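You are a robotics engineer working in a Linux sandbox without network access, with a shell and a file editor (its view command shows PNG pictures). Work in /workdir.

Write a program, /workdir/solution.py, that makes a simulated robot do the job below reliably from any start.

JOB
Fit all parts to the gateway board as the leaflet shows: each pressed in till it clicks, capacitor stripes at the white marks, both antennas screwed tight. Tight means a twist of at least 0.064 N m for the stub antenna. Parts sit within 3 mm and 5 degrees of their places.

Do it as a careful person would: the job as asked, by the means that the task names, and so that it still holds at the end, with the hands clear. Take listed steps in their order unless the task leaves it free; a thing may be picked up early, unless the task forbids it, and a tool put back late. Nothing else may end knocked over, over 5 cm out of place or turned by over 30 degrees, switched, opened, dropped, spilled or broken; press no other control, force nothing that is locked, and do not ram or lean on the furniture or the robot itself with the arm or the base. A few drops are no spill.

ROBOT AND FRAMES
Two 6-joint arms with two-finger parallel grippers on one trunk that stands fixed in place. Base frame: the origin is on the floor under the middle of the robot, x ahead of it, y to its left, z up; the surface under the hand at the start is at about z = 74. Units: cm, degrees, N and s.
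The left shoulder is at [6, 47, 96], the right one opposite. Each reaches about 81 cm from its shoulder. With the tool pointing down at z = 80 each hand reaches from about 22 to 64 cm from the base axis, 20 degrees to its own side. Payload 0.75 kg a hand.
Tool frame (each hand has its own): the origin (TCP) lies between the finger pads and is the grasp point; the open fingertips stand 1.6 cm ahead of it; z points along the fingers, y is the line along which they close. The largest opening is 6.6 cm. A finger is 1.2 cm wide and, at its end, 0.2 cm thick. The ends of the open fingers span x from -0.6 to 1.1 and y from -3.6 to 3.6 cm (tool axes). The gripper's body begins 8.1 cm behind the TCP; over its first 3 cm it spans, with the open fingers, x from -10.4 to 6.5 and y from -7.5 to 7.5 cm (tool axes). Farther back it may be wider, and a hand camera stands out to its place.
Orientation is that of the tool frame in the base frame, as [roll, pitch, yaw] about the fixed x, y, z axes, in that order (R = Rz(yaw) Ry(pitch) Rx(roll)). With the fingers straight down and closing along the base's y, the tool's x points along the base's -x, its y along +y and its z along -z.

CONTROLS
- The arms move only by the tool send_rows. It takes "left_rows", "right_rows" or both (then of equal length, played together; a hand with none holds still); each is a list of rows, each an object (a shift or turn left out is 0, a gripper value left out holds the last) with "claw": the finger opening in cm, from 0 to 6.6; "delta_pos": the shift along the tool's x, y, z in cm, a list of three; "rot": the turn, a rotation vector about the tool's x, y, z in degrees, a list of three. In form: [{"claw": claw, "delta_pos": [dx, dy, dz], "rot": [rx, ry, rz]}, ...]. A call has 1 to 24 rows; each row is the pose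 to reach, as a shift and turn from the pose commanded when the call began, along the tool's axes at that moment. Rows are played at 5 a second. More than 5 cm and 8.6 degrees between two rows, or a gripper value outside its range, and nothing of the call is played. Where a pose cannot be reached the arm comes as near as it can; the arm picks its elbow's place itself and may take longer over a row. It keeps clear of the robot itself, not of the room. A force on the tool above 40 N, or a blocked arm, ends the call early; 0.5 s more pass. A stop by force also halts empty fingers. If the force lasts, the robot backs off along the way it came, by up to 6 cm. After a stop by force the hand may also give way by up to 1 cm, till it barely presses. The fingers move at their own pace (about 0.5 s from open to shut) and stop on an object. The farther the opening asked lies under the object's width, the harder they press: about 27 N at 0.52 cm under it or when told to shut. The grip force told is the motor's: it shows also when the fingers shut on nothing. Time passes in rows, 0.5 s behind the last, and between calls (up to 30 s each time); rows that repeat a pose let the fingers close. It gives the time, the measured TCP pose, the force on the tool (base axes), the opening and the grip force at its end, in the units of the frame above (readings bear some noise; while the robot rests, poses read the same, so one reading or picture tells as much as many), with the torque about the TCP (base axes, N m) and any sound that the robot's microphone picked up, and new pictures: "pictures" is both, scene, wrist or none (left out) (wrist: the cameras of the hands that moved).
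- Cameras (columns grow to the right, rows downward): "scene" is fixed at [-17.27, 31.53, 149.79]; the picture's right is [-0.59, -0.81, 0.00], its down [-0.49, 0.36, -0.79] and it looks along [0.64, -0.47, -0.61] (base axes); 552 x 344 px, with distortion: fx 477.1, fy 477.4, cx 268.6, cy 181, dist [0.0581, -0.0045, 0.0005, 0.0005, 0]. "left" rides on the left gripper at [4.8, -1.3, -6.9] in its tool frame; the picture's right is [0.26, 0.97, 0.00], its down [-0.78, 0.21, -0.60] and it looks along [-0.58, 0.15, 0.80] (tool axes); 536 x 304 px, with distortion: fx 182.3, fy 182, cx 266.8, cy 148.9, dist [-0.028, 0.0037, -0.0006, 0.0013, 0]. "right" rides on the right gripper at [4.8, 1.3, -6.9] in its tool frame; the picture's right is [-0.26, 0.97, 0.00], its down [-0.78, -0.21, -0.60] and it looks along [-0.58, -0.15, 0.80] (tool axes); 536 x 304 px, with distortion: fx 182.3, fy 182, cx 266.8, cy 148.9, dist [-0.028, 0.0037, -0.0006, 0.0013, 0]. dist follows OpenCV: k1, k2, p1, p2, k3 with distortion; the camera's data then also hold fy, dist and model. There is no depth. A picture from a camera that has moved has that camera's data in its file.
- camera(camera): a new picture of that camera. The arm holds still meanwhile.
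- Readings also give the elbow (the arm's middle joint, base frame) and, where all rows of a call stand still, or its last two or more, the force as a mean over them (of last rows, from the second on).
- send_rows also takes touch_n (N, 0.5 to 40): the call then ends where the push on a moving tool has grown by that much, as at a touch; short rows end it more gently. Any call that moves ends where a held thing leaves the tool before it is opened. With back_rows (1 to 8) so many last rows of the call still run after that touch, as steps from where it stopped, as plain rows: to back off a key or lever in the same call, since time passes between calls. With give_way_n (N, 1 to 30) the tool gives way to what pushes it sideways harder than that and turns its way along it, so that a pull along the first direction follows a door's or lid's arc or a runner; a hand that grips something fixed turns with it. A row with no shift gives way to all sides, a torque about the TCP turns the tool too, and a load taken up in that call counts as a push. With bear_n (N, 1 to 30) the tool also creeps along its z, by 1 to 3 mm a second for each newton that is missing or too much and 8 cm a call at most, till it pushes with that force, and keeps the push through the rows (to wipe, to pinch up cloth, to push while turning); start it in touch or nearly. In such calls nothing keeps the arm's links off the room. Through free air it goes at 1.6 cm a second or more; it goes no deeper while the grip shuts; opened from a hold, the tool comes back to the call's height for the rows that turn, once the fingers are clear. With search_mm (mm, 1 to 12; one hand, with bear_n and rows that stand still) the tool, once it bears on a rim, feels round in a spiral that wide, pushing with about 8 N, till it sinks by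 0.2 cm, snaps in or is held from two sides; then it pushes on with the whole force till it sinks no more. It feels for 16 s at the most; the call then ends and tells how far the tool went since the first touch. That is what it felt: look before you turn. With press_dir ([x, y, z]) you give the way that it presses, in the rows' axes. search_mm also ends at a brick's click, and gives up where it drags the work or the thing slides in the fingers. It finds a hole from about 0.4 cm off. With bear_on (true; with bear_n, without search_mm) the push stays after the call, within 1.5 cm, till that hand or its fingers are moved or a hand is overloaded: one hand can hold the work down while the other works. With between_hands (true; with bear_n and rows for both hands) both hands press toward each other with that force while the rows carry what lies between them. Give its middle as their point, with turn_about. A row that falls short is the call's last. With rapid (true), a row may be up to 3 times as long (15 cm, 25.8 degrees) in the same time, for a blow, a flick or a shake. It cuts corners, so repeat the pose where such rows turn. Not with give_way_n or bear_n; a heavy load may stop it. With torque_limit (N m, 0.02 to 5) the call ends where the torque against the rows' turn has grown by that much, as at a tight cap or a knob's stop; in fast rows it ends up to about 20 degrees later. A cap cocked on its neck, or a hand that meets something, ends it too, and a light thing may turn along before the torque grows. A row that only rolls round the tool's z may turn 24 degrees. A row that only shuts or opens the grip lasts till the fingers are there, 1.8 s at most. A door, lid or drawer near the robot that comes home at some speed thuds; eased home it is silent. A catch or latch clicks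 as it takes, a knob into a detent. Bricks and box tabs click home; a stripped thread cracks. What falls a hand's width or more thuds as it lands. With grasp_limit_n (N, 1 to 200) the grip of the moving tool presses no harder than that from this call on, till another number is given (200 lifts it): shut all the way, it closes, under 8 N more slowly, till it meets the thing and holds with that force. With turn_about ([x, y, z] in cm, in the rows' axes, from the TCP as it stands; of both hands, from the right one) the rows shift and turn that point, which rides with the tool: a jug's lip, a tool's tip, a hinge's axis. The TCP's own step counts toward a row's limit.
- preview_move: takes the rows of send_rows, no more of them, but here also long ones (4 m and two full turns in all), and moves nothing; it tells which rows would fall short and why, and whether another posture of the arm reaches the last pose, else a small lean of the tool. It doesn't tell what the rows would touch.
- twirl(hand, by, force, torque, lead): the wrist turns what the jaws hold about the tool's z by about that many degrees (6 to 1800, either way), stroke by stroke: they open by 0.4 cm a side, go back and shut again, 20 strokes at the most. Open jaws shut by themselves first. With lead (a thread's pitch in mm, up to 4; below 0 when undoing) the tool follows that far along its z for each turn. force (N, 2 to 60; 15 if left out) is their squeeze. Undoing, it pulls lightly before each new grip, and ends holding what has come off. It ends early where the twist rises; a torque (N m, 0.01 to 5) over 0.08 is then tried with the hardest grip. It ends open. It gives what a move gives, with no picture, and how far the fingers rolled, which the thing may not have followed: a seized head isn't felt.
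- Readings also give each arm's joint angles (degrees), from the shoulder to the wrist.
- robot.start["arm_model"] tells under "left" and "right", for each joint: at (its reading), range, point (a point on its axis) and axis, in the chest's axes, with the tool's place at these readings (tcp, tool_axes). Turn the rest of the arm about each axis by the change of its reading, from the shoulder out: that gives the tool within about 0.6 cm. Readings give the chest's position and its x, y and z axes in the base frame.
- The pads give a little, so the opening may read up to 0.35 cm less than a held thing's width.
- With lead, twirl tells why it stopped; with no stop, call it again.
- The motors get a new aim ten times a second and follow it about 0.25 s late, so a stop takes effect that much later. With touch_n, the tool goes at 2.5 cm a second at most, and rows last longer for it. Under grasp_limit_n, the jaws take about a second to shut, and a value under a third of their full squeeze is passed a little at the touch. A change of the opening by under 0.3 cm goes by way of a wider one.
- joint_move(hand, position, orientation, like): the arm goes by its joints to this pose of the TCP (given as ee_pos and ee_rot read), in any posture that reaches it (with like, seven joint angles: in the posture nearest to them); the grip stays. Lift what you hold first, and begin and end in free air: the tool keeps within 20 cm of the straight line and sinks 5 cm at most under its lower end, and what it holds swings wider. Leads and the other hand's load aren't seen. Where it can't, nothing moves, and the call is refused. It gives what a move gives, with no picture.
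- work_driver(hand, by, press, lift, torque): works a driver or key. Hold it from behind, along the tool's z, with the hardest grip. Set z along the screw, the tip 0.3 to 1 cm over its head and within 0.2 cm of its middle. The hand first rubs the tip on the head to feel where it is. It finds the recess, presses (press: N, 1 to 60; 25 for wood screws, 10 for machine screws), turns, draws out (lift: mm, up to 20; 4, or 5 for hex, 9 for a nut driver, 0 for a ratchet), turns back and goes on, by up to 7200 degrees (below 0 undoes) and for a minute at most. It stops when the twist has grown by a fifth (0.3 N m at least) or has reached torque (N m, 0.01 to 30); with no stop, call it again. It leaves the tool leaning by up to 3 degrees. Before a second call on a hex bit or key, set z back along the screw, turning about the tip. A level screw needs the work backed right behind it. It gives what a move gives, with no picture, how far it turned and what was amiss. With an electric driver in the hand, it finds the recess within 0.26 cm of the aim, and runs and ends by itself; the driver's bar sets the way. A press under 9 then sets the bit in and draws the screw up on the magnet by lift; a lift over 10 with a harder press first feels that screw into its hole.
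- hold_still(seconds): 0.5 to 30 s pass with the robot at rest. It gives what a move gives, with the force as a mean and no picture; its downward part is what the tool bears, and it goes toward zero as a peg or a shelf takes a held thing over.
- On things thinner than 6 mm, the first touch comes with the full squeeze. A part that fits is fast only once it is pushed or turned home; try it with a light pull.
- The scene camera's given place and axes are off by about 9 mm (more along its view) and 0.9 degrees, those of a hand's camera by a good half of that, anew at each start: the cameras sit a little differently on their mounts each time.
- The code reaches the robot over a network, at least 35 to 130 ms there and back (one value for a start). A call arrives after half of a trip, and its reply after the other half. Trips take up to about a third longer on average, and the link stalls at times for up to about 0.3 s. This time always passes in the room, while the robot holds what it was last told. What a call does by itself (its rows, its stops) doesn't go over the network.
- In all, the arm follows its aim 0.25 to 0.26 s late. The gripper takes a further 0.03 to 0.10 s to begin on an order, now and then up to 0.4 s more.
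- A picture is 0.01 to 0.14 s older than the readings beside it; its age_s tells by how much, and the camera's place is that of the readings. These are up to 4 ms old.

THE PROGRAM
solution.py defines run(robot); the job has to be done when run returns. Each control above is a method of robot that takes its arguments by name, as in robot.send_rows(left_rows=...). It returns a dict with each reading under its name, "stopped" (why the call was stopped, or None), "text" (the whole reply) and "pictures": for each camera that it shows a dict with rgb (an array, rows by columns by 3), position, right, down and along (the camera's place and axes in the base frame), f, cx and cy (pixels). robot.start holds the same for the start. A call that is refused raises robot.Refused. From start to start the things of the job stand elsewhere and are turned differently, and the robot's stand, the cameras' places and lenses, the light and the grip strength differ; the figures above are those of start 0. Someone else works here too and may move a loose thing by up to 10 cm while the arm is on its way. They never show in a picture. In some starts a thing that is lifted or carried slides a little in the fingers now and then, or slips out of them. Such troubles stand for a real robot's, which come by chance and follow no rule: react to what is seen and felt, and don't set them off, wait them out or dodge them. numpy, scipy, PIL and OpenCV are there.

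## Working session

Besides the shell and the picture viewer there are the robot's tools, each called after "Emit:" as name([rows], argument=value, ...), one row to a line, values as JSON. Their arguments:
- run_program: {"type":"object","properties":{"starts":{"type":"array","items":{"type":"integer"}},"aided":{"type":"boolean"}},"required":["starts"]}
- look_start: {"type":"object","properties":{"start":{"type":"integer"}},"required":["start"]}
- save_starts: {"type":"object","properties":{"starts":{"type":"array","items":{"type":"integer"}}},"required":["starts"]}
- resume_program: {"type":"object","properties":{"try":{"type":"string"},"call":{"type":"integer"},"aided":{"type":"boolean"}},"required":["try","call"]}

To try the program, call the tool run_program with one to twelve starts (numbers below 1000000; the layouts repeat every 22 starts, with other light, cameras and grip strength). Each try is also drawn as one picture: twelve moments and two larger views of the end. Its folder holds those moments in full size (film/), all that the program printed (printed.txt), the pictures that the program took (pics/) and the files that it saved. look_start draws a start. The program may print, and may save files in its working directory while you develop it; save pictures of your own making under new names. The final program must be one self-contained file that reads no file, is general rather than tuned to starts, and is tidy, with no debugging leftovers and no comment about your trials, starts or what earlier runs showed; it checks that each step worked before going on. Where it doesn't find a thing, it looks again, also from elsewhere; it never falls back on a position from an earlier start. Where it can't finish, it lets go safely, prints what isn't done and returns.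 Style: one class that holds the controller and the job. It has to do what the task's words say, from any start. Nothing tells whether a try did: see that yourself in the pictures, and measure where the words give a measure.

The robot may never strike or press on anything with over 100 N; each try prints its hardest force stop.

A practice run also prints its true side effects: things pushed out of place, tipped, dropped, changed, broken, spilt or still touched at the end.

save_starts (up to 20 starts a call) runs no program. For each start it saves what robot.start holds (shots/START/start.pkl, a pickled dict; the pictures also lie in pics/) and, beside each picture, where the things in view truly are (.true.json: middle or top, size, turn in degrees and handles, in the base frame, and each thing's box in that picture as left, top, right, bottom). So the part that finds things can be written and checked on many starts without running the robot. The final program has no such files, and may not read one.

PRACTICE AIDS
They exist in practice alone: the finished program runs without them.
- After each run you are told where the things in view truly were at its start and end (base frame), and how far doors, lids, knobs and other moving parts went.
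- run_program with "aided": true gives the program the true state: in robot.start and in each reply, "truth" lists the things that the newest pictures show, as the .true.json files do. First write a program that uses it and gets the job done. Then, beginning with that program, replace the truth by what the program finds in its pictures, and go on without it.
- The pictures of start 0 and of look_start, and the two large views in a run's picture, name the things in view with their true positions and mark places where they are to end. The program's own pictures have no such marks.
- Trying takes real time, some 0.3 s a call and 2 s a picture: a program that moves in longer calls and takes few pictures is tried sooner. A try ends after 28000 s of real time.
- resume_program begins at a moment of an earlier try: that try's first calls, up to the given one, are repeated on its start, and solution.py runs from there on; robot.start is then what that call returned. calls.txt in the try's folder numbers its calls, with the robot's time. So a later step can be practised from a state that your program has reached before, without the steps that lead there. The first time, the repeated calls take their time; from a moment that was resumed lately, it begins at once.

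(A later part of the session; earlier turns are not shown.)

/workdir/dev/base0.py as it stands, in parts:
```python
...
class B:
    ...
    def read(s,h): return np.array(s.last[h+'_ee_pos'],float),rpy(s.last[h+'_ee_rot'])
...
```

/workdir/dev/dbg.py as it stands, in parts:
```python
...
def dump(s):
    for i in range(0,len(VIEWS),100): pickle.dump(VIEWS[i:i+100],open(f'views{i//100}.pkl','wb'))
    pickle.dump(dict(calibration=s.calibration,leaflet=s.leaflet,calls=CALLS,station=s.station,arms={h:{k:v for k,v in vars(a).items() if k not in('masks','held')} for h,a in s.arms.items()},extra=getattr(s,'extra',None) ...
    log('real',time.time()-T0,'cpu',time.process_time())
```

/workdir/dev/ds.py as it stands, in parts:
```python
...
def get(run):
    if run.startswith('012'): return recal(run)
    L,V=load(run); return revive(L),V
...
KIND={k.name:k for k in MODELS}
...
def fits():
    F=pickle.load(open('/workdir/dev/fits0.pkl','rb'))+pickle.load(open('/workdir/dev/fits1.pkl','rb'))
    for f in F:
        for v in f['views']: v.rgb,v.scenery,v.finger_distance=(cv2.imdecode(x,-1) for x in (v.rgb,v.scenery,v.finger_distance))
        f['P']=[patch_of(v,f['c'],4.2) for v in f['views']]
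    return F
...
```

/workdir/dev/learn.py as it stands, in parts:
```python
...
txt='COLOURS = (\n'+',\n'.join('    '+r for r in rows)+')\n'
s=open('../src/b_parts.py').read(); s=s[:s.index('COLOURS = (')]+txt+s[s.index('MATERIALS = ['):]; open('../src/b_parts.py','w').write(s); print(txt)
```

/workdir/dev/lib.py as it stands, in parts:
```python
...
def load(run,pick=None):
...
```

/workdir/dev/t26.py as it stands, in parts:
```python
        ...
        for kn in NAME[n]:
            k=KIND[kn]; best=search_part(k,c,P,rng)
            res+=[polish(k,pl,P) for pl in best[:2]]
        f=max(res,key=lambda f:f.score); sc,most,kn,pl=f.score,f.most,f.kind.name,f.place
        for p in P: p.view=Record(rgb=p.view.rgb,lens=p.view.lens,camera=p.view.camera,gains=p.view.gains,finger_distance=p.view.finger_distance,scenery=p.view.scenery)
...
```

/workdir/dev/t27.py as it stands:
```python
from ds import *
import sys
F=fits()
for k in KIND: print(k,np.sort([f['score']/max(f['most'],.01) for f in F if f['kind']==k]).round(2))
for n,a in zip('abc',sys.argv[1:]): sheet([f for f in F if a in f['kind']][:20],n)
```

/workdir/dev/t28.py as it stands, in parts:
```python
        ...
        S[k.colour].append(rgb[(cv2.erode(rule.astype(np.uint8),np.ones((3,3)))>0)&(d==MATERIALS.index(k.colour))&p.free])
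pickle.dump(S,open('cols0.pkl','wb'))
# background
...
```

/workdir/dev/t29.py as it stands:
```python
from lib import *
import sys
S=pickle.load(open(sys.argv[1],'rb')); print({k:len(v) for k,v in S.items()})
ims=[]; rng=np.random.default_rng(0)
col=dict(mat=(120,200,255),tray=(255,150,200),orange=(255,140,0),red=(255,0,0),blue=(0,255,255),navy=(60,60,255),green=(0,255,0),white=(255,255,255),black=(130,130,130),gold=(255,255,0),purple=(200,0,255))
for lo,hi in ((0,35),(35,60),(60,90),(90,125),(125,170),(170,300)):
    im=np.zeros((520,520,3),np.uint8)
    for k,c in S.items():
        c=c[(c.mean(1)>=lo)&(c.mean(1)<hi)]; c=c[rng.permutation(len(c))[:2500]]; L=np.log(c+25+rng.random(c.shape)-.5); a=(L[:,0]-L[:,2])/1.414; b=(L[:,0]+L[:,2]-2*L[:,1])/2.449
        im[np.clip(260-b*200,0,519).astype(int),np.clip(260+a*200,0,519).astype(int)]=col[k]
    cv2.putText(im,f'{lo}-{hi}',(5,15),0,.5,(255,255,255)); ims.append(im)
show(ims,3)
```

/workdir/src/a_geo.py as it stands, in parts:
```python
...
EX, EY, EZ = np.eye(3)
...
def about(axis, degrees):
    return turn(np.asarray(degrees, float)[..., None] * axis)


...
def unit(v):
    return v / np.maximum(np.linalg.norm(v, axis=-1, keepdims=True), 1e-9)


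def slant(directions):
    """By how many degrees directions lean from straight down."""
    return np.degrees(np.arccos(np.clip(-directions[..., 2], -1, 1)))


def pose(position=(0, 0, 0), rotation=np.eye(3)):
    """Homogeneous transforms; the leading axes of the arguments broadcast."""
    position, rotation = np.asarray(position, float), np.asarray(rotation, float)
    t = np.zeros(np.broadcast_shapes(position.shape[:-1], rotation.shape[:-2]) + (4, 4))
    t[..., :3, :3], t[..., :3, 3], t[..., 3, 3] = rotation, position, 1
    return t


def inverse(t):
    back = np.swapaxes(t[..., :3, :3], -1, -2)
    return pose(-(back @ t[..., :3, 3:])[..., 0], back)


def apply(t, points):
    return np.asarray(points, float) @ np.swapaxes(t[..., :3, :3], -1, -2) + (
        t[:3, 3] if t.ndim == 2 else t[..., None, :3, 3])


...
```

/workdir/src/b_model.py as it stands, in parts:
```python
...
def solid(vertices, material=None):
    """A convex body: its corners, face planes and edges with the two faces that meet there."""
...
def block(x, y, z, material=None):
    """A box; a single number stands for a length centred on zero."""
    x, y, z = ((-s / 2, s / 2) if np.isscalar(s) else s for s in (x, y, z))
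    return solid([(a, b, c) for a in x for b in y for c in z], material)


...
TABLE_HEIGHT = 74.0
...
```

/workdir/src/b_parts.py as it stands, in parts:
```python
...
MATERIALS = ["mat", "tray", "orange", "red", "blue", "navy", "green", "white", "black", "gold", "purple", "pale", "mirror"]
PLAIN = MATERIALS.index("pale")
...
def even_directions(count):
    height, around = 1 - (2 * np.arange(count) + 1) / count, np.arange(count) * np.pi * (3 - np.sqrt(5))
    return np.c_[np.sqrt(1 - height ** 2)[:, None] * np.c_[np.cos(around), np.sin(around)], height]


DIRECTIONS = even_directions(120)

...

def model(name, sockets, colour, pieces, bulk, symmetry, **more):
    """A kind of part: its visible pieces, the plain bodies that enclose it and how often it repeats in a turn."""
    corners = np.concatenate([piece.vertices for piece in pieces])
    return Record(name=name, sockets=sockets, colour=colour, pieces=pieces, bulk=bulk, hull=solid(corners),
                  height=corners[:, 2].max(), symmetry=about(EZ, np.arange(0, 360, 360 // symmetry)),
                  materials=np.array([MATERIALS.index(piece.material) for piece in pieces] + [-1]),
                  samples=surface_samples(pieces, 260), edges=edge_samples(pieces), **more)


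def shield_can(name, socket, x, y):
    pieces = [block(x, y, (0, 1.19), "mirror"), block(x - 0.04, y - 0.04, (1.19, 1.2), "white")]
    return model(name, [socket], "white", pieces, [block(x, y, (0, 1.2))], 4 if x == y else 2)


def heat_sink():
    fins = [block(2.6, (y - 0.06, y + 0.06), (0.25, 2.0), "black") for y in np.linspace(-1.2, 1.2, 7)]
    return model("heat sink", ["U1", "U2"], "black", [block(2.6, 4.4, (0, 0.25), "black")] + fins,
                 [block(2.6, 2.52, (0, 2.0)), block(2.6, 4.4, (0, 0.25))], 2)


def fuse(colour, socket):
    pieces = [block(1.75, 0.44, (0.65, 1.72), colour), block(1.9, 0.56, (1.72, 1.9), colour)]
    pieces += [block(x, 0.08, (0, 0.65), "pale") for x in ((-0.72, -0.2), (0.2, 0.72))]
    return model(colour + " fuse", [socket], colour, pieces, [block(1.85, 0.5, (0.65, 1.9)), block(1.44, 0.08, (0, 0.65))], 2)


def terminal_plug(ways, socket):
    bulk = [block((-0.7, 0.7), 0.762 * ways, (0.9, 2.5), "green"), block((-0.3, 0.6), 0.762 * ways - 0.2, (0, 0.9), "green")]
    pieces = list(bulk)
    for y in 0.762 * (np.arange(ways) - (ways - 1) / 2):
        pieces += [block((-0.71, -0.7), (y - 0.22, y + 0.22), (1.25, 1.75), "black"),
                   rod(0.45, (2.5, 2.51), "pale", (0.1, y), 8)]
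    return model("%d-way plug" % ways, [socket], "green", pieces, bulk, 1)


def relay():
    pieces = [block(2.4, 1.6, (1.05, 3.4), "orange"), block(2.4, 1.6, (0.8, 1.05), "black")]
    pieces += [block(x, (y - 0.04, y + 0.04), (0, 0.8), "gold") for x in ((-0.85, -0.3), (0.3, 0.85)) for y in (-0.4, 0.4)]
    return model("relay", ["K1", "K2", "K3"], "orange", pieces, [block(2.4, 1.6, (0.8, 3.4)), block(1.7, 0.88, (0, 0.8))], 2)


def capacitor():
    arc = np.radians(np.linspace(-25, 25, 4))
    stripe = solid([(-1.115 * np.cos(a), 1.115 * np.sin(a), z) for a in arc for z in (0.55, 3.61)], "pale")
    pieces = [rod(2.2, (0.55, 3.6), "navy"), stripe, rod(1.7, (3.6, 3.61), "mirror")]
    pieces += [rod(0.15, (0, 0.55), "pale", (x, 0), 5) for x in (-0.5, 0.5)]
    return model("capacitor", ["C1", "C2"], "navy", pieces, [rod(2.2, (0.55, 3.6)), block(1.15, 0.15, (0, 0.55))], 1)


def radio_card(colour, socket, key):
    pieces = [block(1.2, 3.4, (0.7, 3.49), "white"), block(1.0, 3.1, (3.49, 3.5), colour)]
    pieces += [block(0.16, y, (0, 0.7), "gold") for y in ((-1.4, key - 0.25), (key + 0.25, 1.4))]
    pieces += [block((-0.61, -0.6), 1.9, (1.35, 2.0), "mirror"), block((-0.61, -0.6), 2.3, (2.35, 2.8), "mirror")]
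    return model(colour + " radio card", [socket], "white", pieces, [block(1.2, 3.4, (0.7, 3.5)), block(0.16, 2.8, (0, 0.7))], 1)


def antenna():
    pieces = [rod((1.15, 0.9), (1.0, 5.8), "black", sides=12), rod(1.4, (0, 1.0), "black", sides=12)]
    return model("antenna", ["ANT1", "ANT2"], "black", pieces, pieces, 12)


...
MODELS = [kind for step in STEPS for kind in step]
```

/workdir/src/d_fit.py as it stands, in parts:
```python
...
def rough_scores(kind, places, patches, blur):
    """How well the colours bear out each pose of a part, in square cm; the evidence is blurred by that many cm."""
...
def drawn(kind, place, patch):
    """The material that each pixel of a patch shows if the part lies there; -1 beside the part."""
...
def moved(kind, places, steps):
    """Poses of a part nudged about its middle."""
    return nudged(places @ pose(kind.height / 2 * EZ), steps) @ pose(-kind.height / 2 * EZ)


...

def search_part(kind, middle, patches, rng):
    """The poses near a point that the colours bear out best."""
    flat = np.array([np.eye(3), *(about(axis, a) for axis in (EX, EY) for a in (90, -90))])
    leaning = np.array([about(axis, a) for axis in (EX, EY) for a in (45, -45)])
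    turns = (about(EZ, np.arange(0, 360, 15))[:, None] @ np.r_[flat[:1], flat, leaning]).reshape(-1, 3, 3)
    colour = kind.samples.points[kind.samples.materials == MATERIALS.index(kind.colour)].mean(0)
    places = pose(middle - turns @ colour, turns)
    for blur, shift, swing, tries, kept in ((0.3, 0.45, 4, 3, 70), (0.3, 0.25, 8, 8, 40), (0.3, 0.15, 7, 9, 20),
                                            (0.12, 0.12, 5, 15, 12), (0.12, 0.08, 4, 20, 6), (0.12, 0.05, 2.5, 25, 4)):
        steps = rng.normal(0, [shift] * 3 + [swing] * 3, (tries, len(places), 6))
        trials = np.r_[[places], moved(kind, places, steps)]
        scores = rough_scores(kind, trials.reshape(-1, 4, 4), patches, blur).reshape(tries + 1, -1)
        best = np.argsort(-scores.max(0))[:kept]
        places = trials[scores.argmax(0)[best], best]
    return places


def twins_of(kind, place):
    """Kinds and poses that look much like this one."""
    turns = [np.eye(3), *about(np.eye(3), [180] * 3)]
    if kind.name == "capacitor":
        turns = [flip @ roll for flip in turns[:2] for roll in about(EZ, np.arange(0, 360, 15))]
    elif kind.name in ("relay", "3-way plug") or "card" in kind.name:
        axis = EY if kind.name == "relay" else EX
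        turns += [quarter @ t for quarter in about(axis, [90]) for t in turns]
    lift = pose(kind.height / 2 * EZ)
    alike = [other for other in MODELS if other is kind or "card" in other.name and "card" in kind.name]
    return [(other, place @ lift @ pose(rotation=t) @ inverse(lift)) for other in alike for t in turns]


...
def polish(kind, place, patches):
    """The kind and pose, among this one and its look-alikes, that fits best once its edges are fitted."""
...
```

View /workdir/v/b.png

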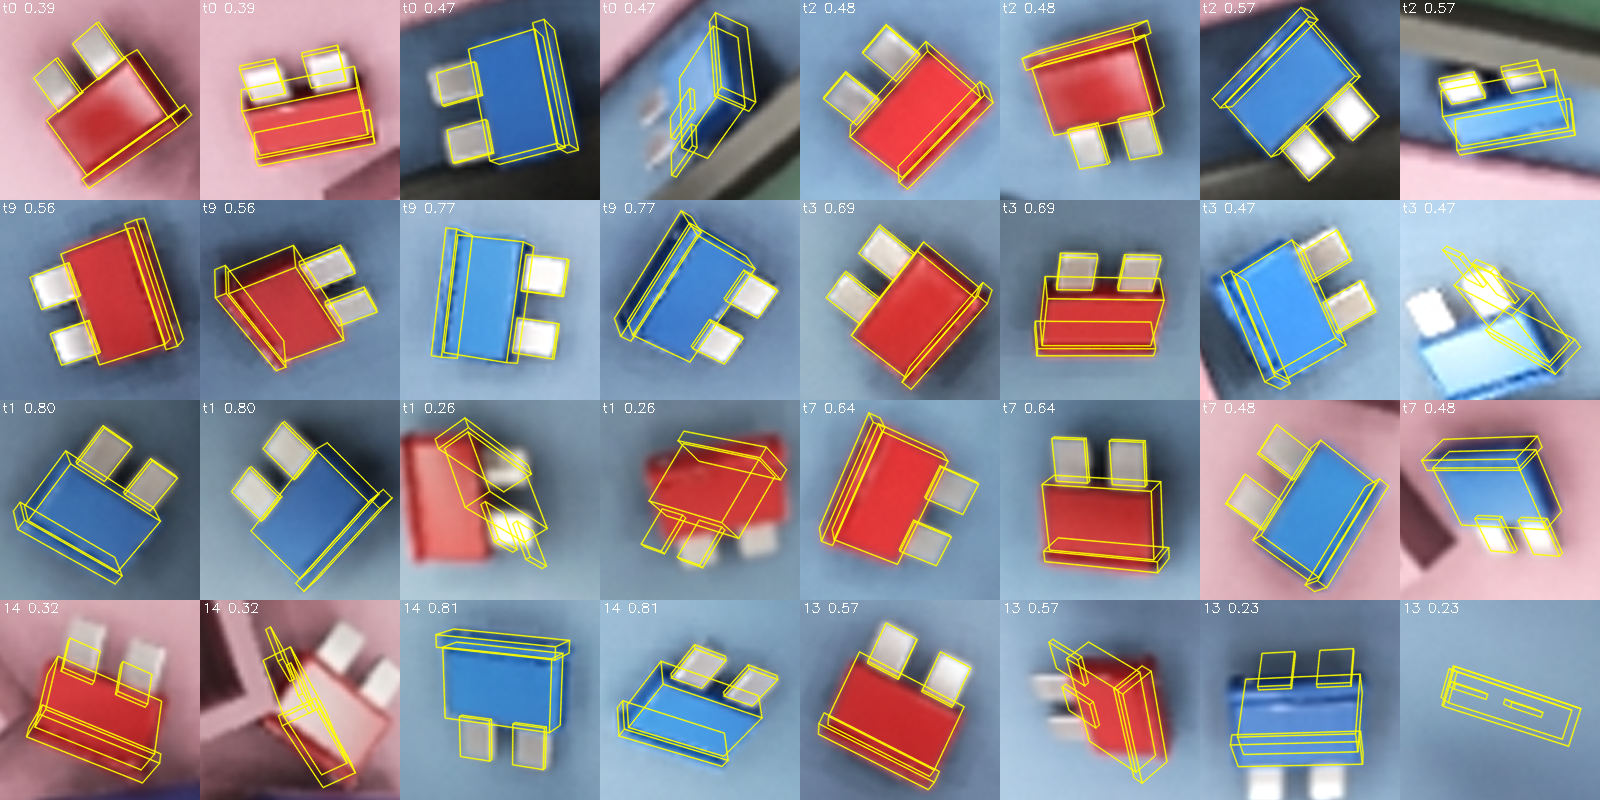

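View /workdir/v/a.png

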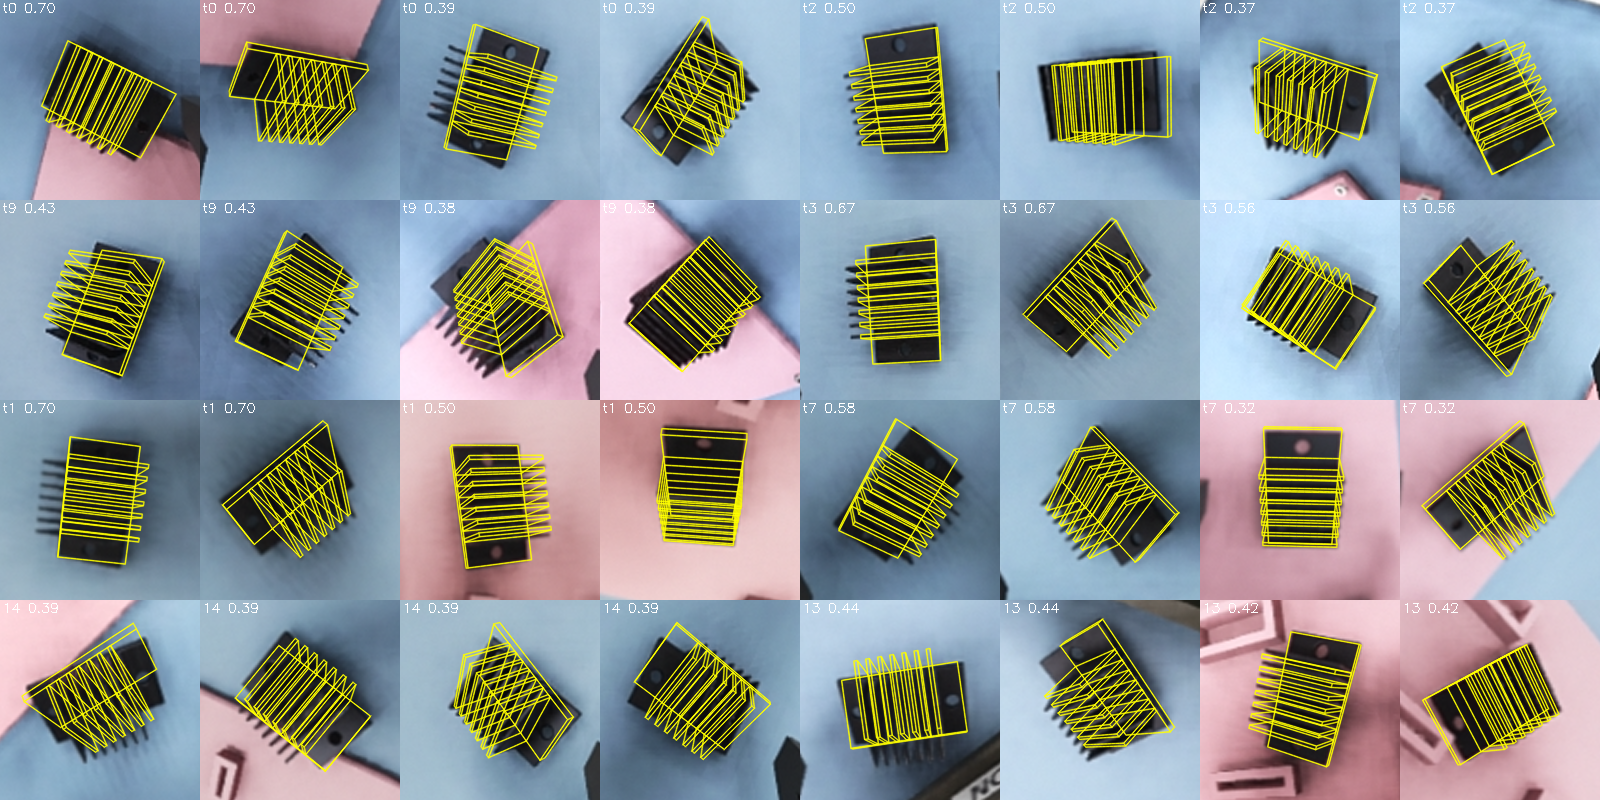

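```bash
cd /workdir; python - <<'E'
s=open('src/b_parts.py').read()
s=s.replace('''def model(name, sockets, colour, pieces, bulk, symmetry, **more):''','''def rests_of(hull, middle):
    """The poses in which a body lies firmly on a level floor, with its middle over the origin."""
    normals, heights = hull.planes[:, :3], -(hull.planes[:, :3] @ middle + hull.planes[:, 3])
    feet = middle + normals * heights[:, None]
    inside = np.sort(feet @ normals.T + hull.planes[:, 3], axis=1)[:, -2] < -1e-3
    rests = []
    for normal, height in zip(normals[inside], heights[inside]):
        axis = unit(np.cross(normal, -EZ)) if abs(normal[2]) < 0.9999 else EX
        rests.append(pose(height * EZ, about(axis, slant(normal))) @ pose(-middle))
    return np.array(rests)


def model(name, sockets, colour, pieces, bulk, symmetry, **more):''')
s=s.replace('''    return Record(name=name, sockets=sockets, colour=colour, pieces=pieces, bulk=bulk, hull=solid(corners),''','''    return Record(name=name, sockets=sockets, colour=colour, pieces=pieces, bulk=bulk, hull=solid(corners),
                  rests=rests_of(solid(corners), bulk[0].vertices.mean(0)),''')
open('src/b_parts.py','w').write(s)
E
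cd dev; cat > t25.py <<'E'
from ds import *
for k in MODELS: print(k.name,[(r[2,:3].round(2).tolist()) for r in k.rests])
E
python t25.py
```

```text
medium can [[0.0, 0.0, 1.0], [-1.0, 0.0, 0.0], [0.0, 1.0, 0.0], [0.0, -1.0, 0.0], [1.0, 0.0, 0.0], [0.0, 0.0, -1.0]]
small can [[0.0, 0.0, 1.0], [-1.0, 0.0, 0.0], [0.0, 1.0, 0.0], [0.0, -1.0, 0.0], [1.0, 0.0, 0.0], [0.0, 0.0, -1.0]]
long can [[0.0, 0.0, 1.0], [-1.0, 0.0, 0.0], [0.0, 1.0, 0.0], [0.0, -1.0, 0.0], [1.0, 0.0, 0.0], [0.0, 0.0, -1.0]]
heat sink [[0.0, 0.0, 1.0], [0.0, 0.0, -1.0], [0.0, 0.88, -0.47], [-1.0, 0.0, 0.0], [1.0, 0.0, 0.0], [0.0, -0.88, -0.47]]
red fuse [[-1.0, 0.0, 0.07], [0.0, 1.0, 0.06], [1.0, 0.0, 0.07], [0.0, -1.0, 0.06], [0.0, 0.0, 1.0], [0.0, 0.0, -1.0]]
blue fuse [[-1.0, 0.0, 0.07], [0.0, 1.0, 0.06], [1.0, 0.0, 0.07], [0.0, -1.0, 0.06], [0.0, 0.0, 1.0], [0.0, 0.0, -1.0]]
3-way plug [[-1.0, 0.0, 0.0], [0.0, 1.0, 0.0], [0.0, -1.0, 0.0], [0.0, 0.0, 1.0], [0.0, 0.0, -1.0]]
4-way plug [[-1.0, 0.0, 0.0], [0.0, 1.0, 0.0], [0.0, -1.0, 0.0], [0.0, 0.0, 1.0], [0.0, 0.0, -1.0]]
5-way plug [[-1.0, 0.0, 0.0], [0.0, 1.0, 0.0], [0.0, -1.0, 0.0], [0.0, 0.0, 1.0], [0.0, 0.0, -1.0]]
relay [[0.0, 0.0, -1.0], [0.0, 1.0, 0.0], [0.0, 0.0, 1.0], [1.0, 0.0, 0.0], [-1.0, 0.0, 0.0], [0.0, -1.0, 0.0]]
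capacitor [[0.0, -0.47, 0.88], [0.08, -0.5, 0.86], [0.26, 0.51, 0.82], [0.26, -0.51, 0.82], [-0.08, -0.5, 0.86], [-0.26, -0.51, 0.82], [0.08, 0.5, 0.86], [-0.26, 0.51, 0.82], [-0.08, 0.5, 0.86], [0.0, 0.47, 0.88], [0.96, 0.29, 0.0], [0.45, 0.89, 0.0], [1.0, 0.0, 0.0], [-0.71, -0.71, 0.0], [0.82, 0.57, 0.0], [0.71, 0.71, 0.0], [-0.89, 0.45, 0.0], [0.16, 0.99, 0.0], [-0.16, 0.99, 0.0], [0.82, -0.57, 0.0], [0.96, -0.29, 0.0], [-0.99, 0.16, 0.0], [0.16, -0.99, 0.0], [-0.89, -0.45, 0.0], [-0.99, -0.16, 0.0], [-0.16, -0.99, 0.0], [-0.45, -0.89, 0.0], [0.71, -0.71, 0.0], [0.45, -0.89, 0.0], [0.0, 0.0, 1.0], [-0.45, 0.89, 0.0], [-0.71, 0.71, -0.0], [0.0, 0.0, -1.0]]
orange radio card [[0.0, -1.0, 0.0], [-1.0, 0.0, 0.0], [0.0, 1.0, 0.0], [1.0, 0.0, 0.0], [0.0, 0.0, -1.0], [0.0, 0.0, 1.0]]
purple radio card [[0.0, -1.0, 0.0], [-1.0, 0.0, 0.0], [0.0, 1.0, 0.0], [1.0, 0.0, 0.0], [0.0, 0.0, -1.0], [0.0, 0.0, 1.0]]
antenna [[0.71, 0.71, -0.05], [0.26, 0.96, -0.05], [-0.26, 0.96, -0.05], [0.96, 0.26, -0.05], [0.96, -0.26, -0.05], [-0.96, 0.26, -0.05], [-0.71, 0.71, -0.05], [-0.96, -0.26, -0.05], [-0.71, -0.71, -0.05], [0.0, 0.0, 1.0], [-0.26, -0.96, -0.05], [0.0, 0.0, -1.0], [0.71, -0.71, -0.05], [0.26, -0.96, -0.05]]
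```

```bash
cd /workdir; python - <<'E'
s=open('src/b_parts.py').read()
a=s.index('def rests_of'); b=s.index('def model(')
s=s[:a]+'''def resting(corners, middle, up):
    """The pose in which a body lies on a level floor with this direction up and its middle over the origin."""
    up = unit(np.array(up, float))
    axis = unit(np.cross(up, EZ)) if abs(up[2]) < 1 else EX
    return pose(-((corners - middle) @ up).min() * EZ, about(axis, slant(-up))) @ pose(-middle)


'''+s[b:]
s=s.replace('def model(name, sockets, colour, pieces, bulk, symmetry, **more):','def model(name, sockets, colour, pieces, bulk, symmetry, ups, **more):')
s=s.replace('rests=rests_of(solid(corners), bulk[0].vertices.mean(0)),','rests=np.array([resting(corners, bulk[0].vertices.mean(0), up) for up in ups]),')
s=s.replace('4 if x == y else 2)','4 if x == y else 2, [EZ])').replace('block(2.6, 4.4, (0, 0.25))], 2)','block(2.6, 4.4, (0, 0.25))], 2, [EZ, EX])')
s=s.replace('(0, 0.65))], 2)','(0, 0.65))], 2, [(0, 1, 0.055)])').replace('pieces, bulk, 1)','pieces, bulk, 1, [EZ, EX, -EX, EY, -EY])').replace('(0, 0.8))], 2)','(0, 0.8))], 2, [EZ, EX, EY, -EZ])')
s=s.replace('(0, 0.55))], 1)','(0, 0.55))], 1,\n                 about(EZ, np.arange(0, 360, 30)) @ EX)').replace('(0, 0.7))], 1)','(0, 0.7))], 1, [-EX, EX, EY, -EY])').replace('pieces, pieces, 12)','pieces, pieces, 12, [EZ, (1, 0, 0.05)])')
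s=s.replace('''    fins = [block(2.6, (y - 0.06, y + 0.06), (0.25, 2.0), "black") for y in np.linspace(-1.2, 1.2, 7)]
    return model("heat sink", ["U1", "U2"], "black", [block(2.6, 4.4, (0, 0.25), "black")] + fins,''','''    fins = [block(2.6, (y - 0.06, y + 0.06), (0.25, 2.0), "black") for y in np.linspace(-1.2, 1.2, 7)]
    return model("heat sink", ["U1", "U2"], "black", [block(2.6, 4.4, (0, 0.25), "black")] + fins,''')
s=s.replace('DIRECTIONS = even_directions(120)','DIRECTIONS = even_directions(150)')
open('src/b_parts.py','w').write(s)
s=open('src/d_fit.py').read()
a=s.index('def search_part'); b=s.index('def twins_of')
s=s[:a]+'''def search_part(kind, middle, floor, patches, rng):
    """Poses near a point that the colours bear out: the best two flat on the floor and the best two leaning."""
    lift = pose(kind.height / 2 * EZ)
    spins = pose(rotation=about(EZ, np.arange(0, 360, 15)))[:, None]
    flat = (pose([*middle[:2], floor]) @ spins @ kind.rests).reshape(-1, 4, 4)
    leaning = pose(middle, Rotation.random(250, random_state=rng).as_matrix()) @ inverse(lift)
    found = []
    for places, freedom in ((flat, [1, 1, 0, 0, 0, 1]), (leaning, 1)):
        for blur, shift, swing, tries, kept in SEARCH_ROUNDS:
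            steps = rng.normal(0, [shift] * 3 + [swing] * 3, (max(tries, 200 // len(places)), len(places), 6)) * freedom
            trials = np.r_[[places], moved(kind, places, steps)]
            sunk = np.maximum(TABLE_HEIGHT - 0.1 - apply(trials, kind.hull.vertices)[..., 2].min(-1), 0)
            scores = rough_scores(kind, trials.reshape(-1, 4, 4), patches, blur).reshape(sunk.shape) - 8 * sunk
            best = np.argsort(-scores.max(0))[:kept]
            places = trials[scores.argmax(0)[best], best]
        found.append(places)
        seeds = places
    return found


'''+s[b:]
s=s.replace('''def search_part(''','''# Per round of the search: blur, shift and turn of the trials, trials for each pose, poses kept.
SEARCH_ROUNDS = ((0.3, 0.5, 6, 2, 40), (0.3, 0.25, 9, 8, 20), (0.3, 0.15, 7, 12, 10), (0.12, 0.12, 5, 20, 6),
                 (0.12, 0.07, 3, 25, 2))


def search_part(''')
s=s.replace('''    for places, freedom in ((flat, [1, 1, 0, 0, 0, 1]), (leaning, 1)):
''','''    for places, freedom in ((flat, [1, 1, 0, 0, 0, 1]), (leaning, 1)):
        if found:
            places = np.r_[places, moved(kind, found[0], rng.normal(0, [0.2] * 3 + [15] * 3, (25, 2, 6))).reshape(-1, 4, 4)]
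''').replace('        seeds = places\n','')
open('src/d_fit.py','w').write(s)
s=open('dev/t26.py').read()
s=s.replace('''best=search_part(k,c,P,rng)
            res+=[polish(k,pl,P) for pl in best[:2]]
        f=max(res,key=lambda f:f.score);''','''l=apply(inverse(s.station),c); fl=74+.5*(-7.77<l[0]<10.76 and 17.9<abs(l[1])<45.08); A,B=search_part(k,c,fl,P,rng)
            res+=[polish(k,pl,P) for pl in (*A,B[0])]
        f=max(res,key=lambda f:f.score);''')
open('dev/t26.py','w').write(s)
E
cat > dev/t31.py <<'E'
from ds import *
F=fits(); S={m:[] for m in MATERIALS[:PLAIN]}; S0=pickle.load(open('cols0.pkl','rb'))
for f in F:
    k=KIND[f['kind']]
    if f['score']/f['most']<{'black':.4,'navy':.38}.get(k.colour,.5): continue
    for p in f['P']:
        d=drawn(k,f['place'],p); rgb=p.rgb; hsv=cv2.cvtColor(np.clip(rgb,0,255).astype(np.float32)/255,cv2.COLOR_RGB2HSV); H,Sa,Va=hsv[...,0],hsv[...,1],hsv[...,2]
        for m in set(b.material for b in k.pieces)&set(S):
            ok=(cv2.erode((d==MATERIALS.index(m)).astype(np.uint8),np.ones((3,3)))>0)&p.free
            ok&={'black':(Va<.3)&(k.colour=='black'),'white':(Va>.45)&(Sa<.15),'gold':(H>30)&(H<130)&(Sa>.2),'purple':(H>250)&(H<320)&(Sa>.3),'orange':(H>5)&(H<60)&(Sa>.2),'red':((H<15)|(H>340))&(Sa>.4),'blue':Sa>.42,'navy':(Sa>.35)&(H>200)&(H<290),'green':(H>70)&(H<165)}[m]
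            S[m].append(rgb[ok])
        # shadows round coloured parts
        if k.colour in('orange','green','white'):
            ring=(cv2.dilate((d>=0).astype(np.uint8),np.ones((25,25)))>0)&(cv2.dilate((d>=0).astype(np.uint8),np.ones((7,7)))==0)&p.free&(p.view.scenery[p.window]==0)
            S['mat'].append(rgb[ring&(H>185)&(H<228)&(Sa<.6)&(Sa>.1)]); S['tray'].append(rgb[ring&((H>315)|(H<10))&(Sa<.6)&(Sa>.1)])
S['mat'].append(S0['mat'][S0['mat'].mean(1)>85]); S['tray'].append(S0['tray'][(S0['tray'][:,0]>S0['tray'][:,1]*1.08)|(S0['tray'][:,1]>225)])
S={k:np.concatenate(v) for k,v in S.items()}; pickle.dump(S,open('cols1.pkl','wb')); print({k:len(v) for k,v in S.items()})
E
cd dev; python t31.py; python learn.py cols1.pkl;  (python t26.py 0 & python t26.py 1; wait); python t27.py sink anten card
```

```text
{'mat': 399459, 'tray': 180537, 'orange': 60962, 'red': 3305, 'blue': 3244, 'navy': 29500, 'green': 58477, 'white': 126791, 'black': 51815, 'gold': 3991, 'purple': 0}
0.689027475027397
0.7548870165866668
medium can [0.43 0.68 0.77 0.81 0.82 0.82 0.86 0.94]
small can [0.78 0.81 0.82 0.9  0.92 0.93 0.95 0.95]
long can [0.85 0.86 0.87 0.87 0.89 0.92 0.95 0.95]
heat sink [0.29 0.32 0.33 0.33 0.36 0.45 0.47 0.49 0.51 0.53 0.55 0.57 0.6  0.61 0.62 0.67]
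red fuse [0.19 0.21 0.41 0.49 0.56 0.56 0.64 0.69]
blue fuse [0.11 0.37 0.43 0.48 0.56 0.77 0.8  0.82]
3-way plug [0.62 0.73 0.76 0.77 0.77 0.8  0.81 0.82]
4-way plug [0.54 0.66 0.72 0.77 0.79 0.8  0.87 0.94]
5-way plug [0.76 0.8  0.8  0.81 0.82 0.83 0.84 0.95]
relay [0.54 0.63 0.64 0.66 0.68 0.69 0.7  0.7  0.7  0.71 0.71 0.73 0.73 0.73 0.74 0.75 0.76 0.78 0.78 0.8  0.8  0.8  0.81 0.81]
capacitor [-0.14 -0.03  0.39  0.4   0.42  0.42  0.42  0.44  0.58  0.63  0.63  0.65  0.66  0.66  0.7   0.71]
orange radio card [0.64 0.65 0.67 0.68 0.68 0.73 0.8 ]
purple radio card [0.48 0.71 0.74 0.82 0.86]
antenna [-0.24  0.1   0.18  0.21  0.26  0.35  0.37  0.39  0.42  0.43  0.44  0.44  0.45  0.48  0.5   0.59]Traceback (most recent call last):
  File "/workdir/dev/learn.py", line 11, in <module>
    q=np.linspace(*np.percentile(x[:,2],[.3,99.7]),k+1); R=np.eye(k)[np.clip(np.digitize(x[:,2],q)-1,0,k-1)]; far=np.zeros((len(x),k))
                   ~~~~~~~~~~~~~^^^^^^^^^^^^^^^^^^
    return _quantile_unchecked(
        a, q, axis, out, overwrite_input, method, keepdims, weights)
    return _ureduce(a,
                    func=_quantile_ureduce_func,
    ...<5 lines>...
                    overwrite_input=overwrite_input,
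                    method=method)
    r = func(a, **kwargs)
    result = _quantile(arr,
                       quantiles=q,
    ...<2 lines>...
                       out=out,
                       weights=wgt)
    slices_having_nans = np.isnan(arr[-1, ...])
                                  ~~~^^^^^^^^^
IndexError: index -1 is out of bounds for axis 0 with size 0
```

View /workdir/v/a.png

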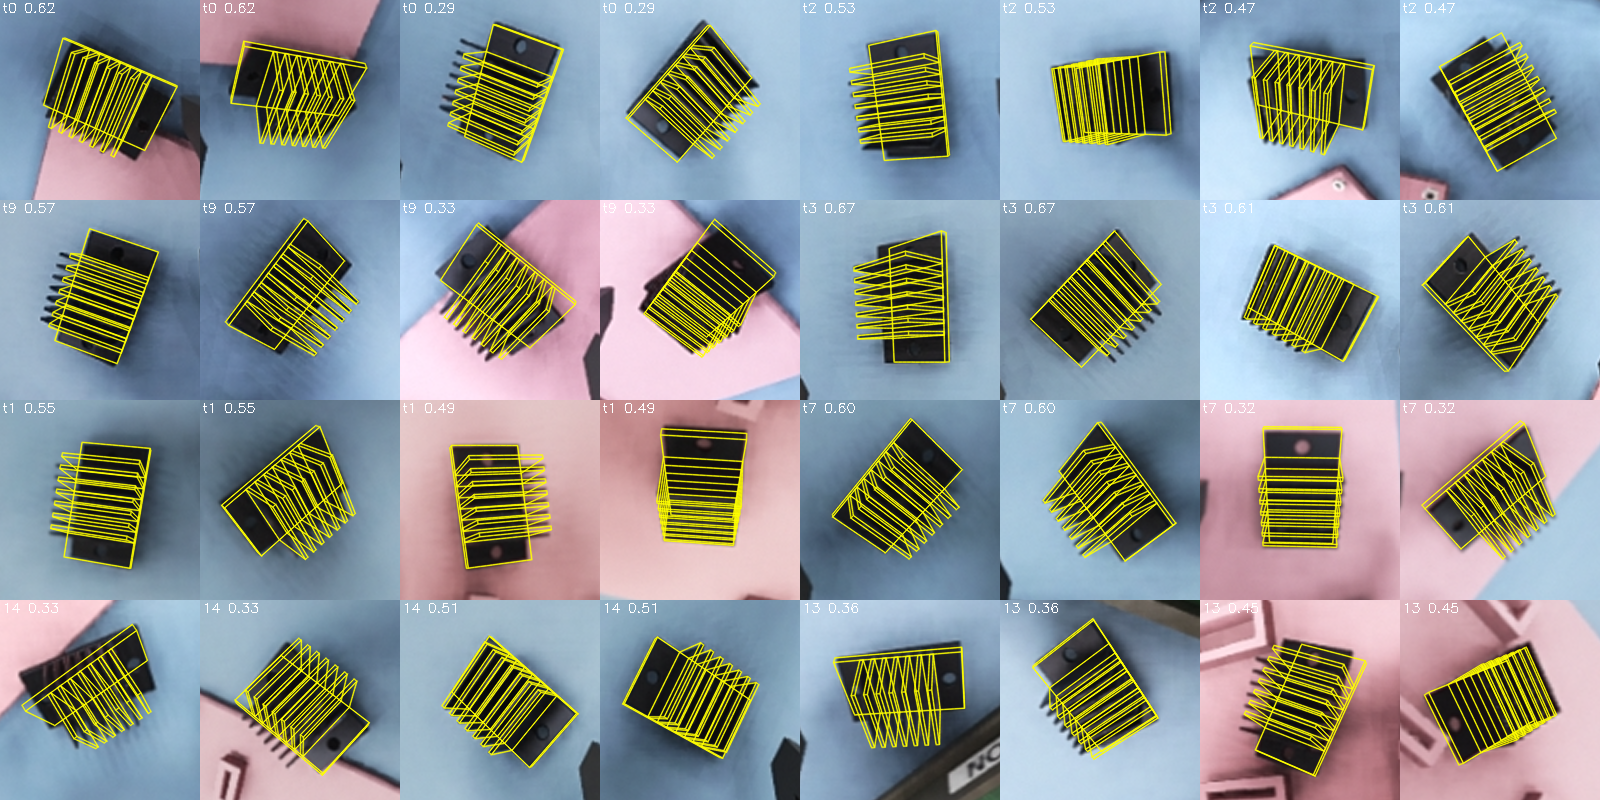

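View /workdir/v/b.png

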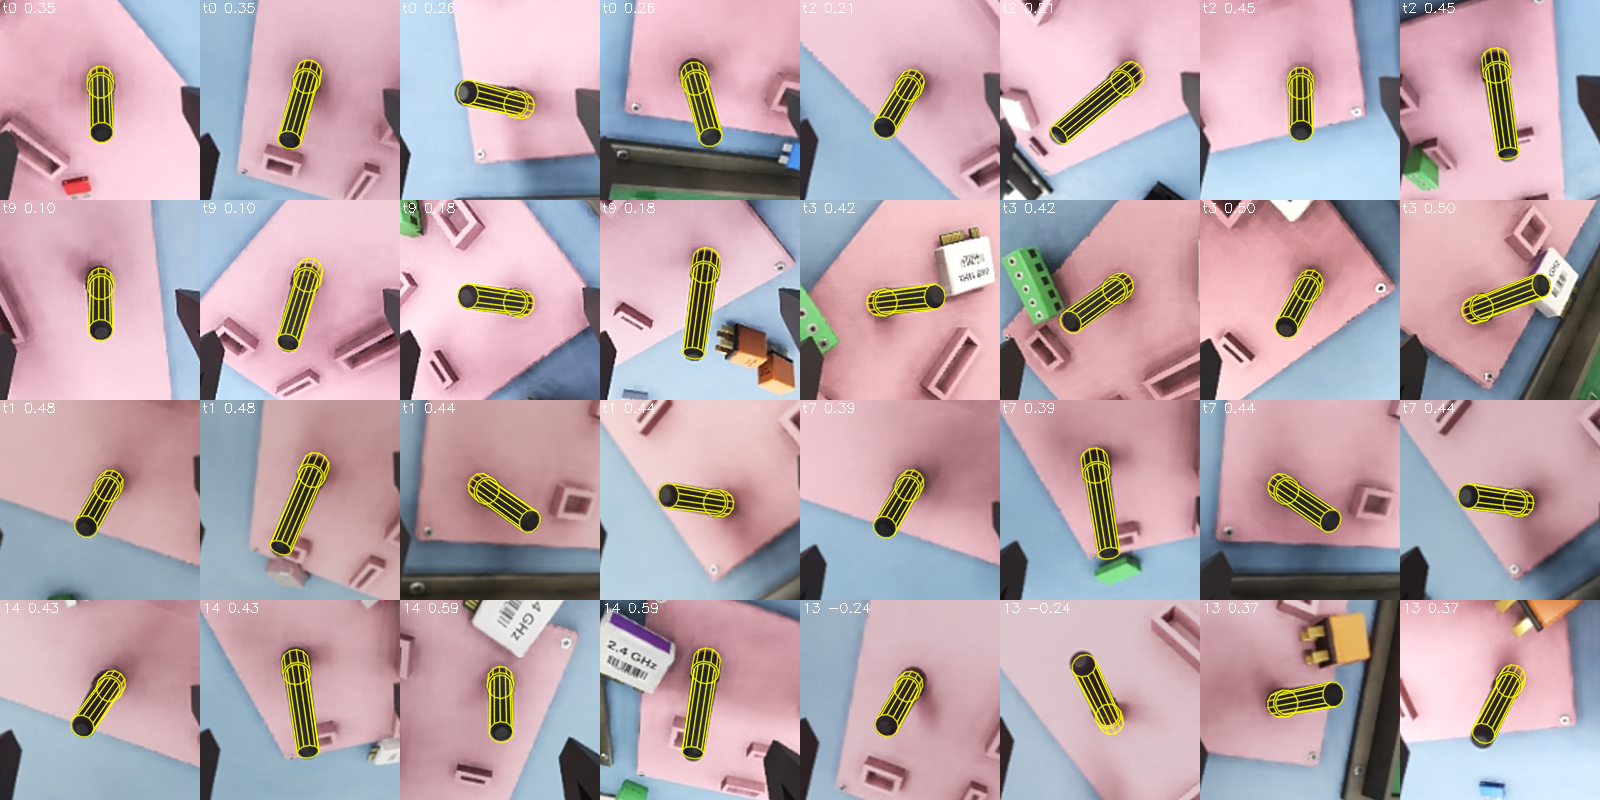

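```bash
cd /workdir/dev; python - <<'E'
s=open('t31.py').read()
s=s.replace("        # shadows","        if 'card' in k.name: S['purple'].append(rgb[(cv2.erode(((H>255)&(H<305)&(Sa>.35)&(Va>.2)).astype(np.uint8),np.ones((2,2)))>0)&(d>=0)])\n        # shadows").replace("'black':.4","'black':.25")
open('t31.py','w').write(s)
E
python t31.py; python learn.py cols1.pkl; python t29.py cols1.pkl
```

```text
{'mat': 399129, 'tray': 183213, 'orange': 62200, 'red': 3336, 'blue': 3245, 'navy': 30928, 'green': 59263, 'white': 126895, 'black': 83877, 'gold': 4651, 'purple': 18}
COLOURS = (
    ("mat", (-22, -1, 53), (3.6, 0.4, 2.3, -8.1, -0.3, 16.2)),
    ("mat", (-23, -1, 89), (2.9, 0.0, 1.5, 2.2, -1.6, 15.7)),
    ("mat", (-18, -2, 126), (3.9, 0.0, 1.2, 9.4, -1.4, 10.1)),
    ("tray", (21, 17, 45), (6.9, 2.9, 2.7, -1.7, 5.5, 23.1)),
    ("tray", (19, 16, 92), (3.6, 0.8, 1.8, -8.5, -6.1, 15.0)),
    ("tray", (11, 10, 134), (4.2, 2.4, 1.9, -8.8, -4.7, 9.5)),
    ("orange", (57, 6, 54), (15.1, -2.4, 3.8, 2.9, -4.1, 20.6)),
    ("orange", (58, -8, 108), (20.2, -4.0, 5.6, -15.5, -8.3, 8.8)),
    ("red", (65, 41, 53), (15.1, 6.4, 2.9, 4.5, -12.9, 21.6)),
    ("blue", (-60, -4, 82), (10.7, 1.0, 4.5, 14.8, -23.7, 13.5)),
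    ("navy", (-41, 12, 58), (10.7, 0.5, 3.9, 1.3, -6.4, 28.9)),
    ("green", (-10, -34, 39), (7.2, -0.7, 8.4, -2.5, -15.4, 24.5)),
    ("green", (-3, -32, 108), (4.2, 2.9, 10.7, 5.2, 13.6, 13.0)),
    ("white", (2, 1, 111), (3.0, 0.1, 1.4, -1.7, 0.5, 14.0)),
    ("white", (2, 0, 142), (2.7, 0.3, 1.2, -1.1, -1.8, 12.2)),
    ("black", (-2, 3, -1), (6.1, 1.5, 2.2, -0.3, 5.6, 27.8)),
    ("gold", (32, -11, 73), (11.6, -2.3, 2.9, -3.8, -10.6, 38.8)),
    ("purple", (-10, 25, 63), (4.8, 2.8, 2.2, 19.1, 2.9, 8.0)))

{'mat': 399129, 'tray': 183213, 'orange': 62200, 'red': 3336, 'blue': 3245, 'navy': 30928, 'green': 59263, 'white': 126895, 'black': 83877, 'gold': 4651, 'purple': 18}
```

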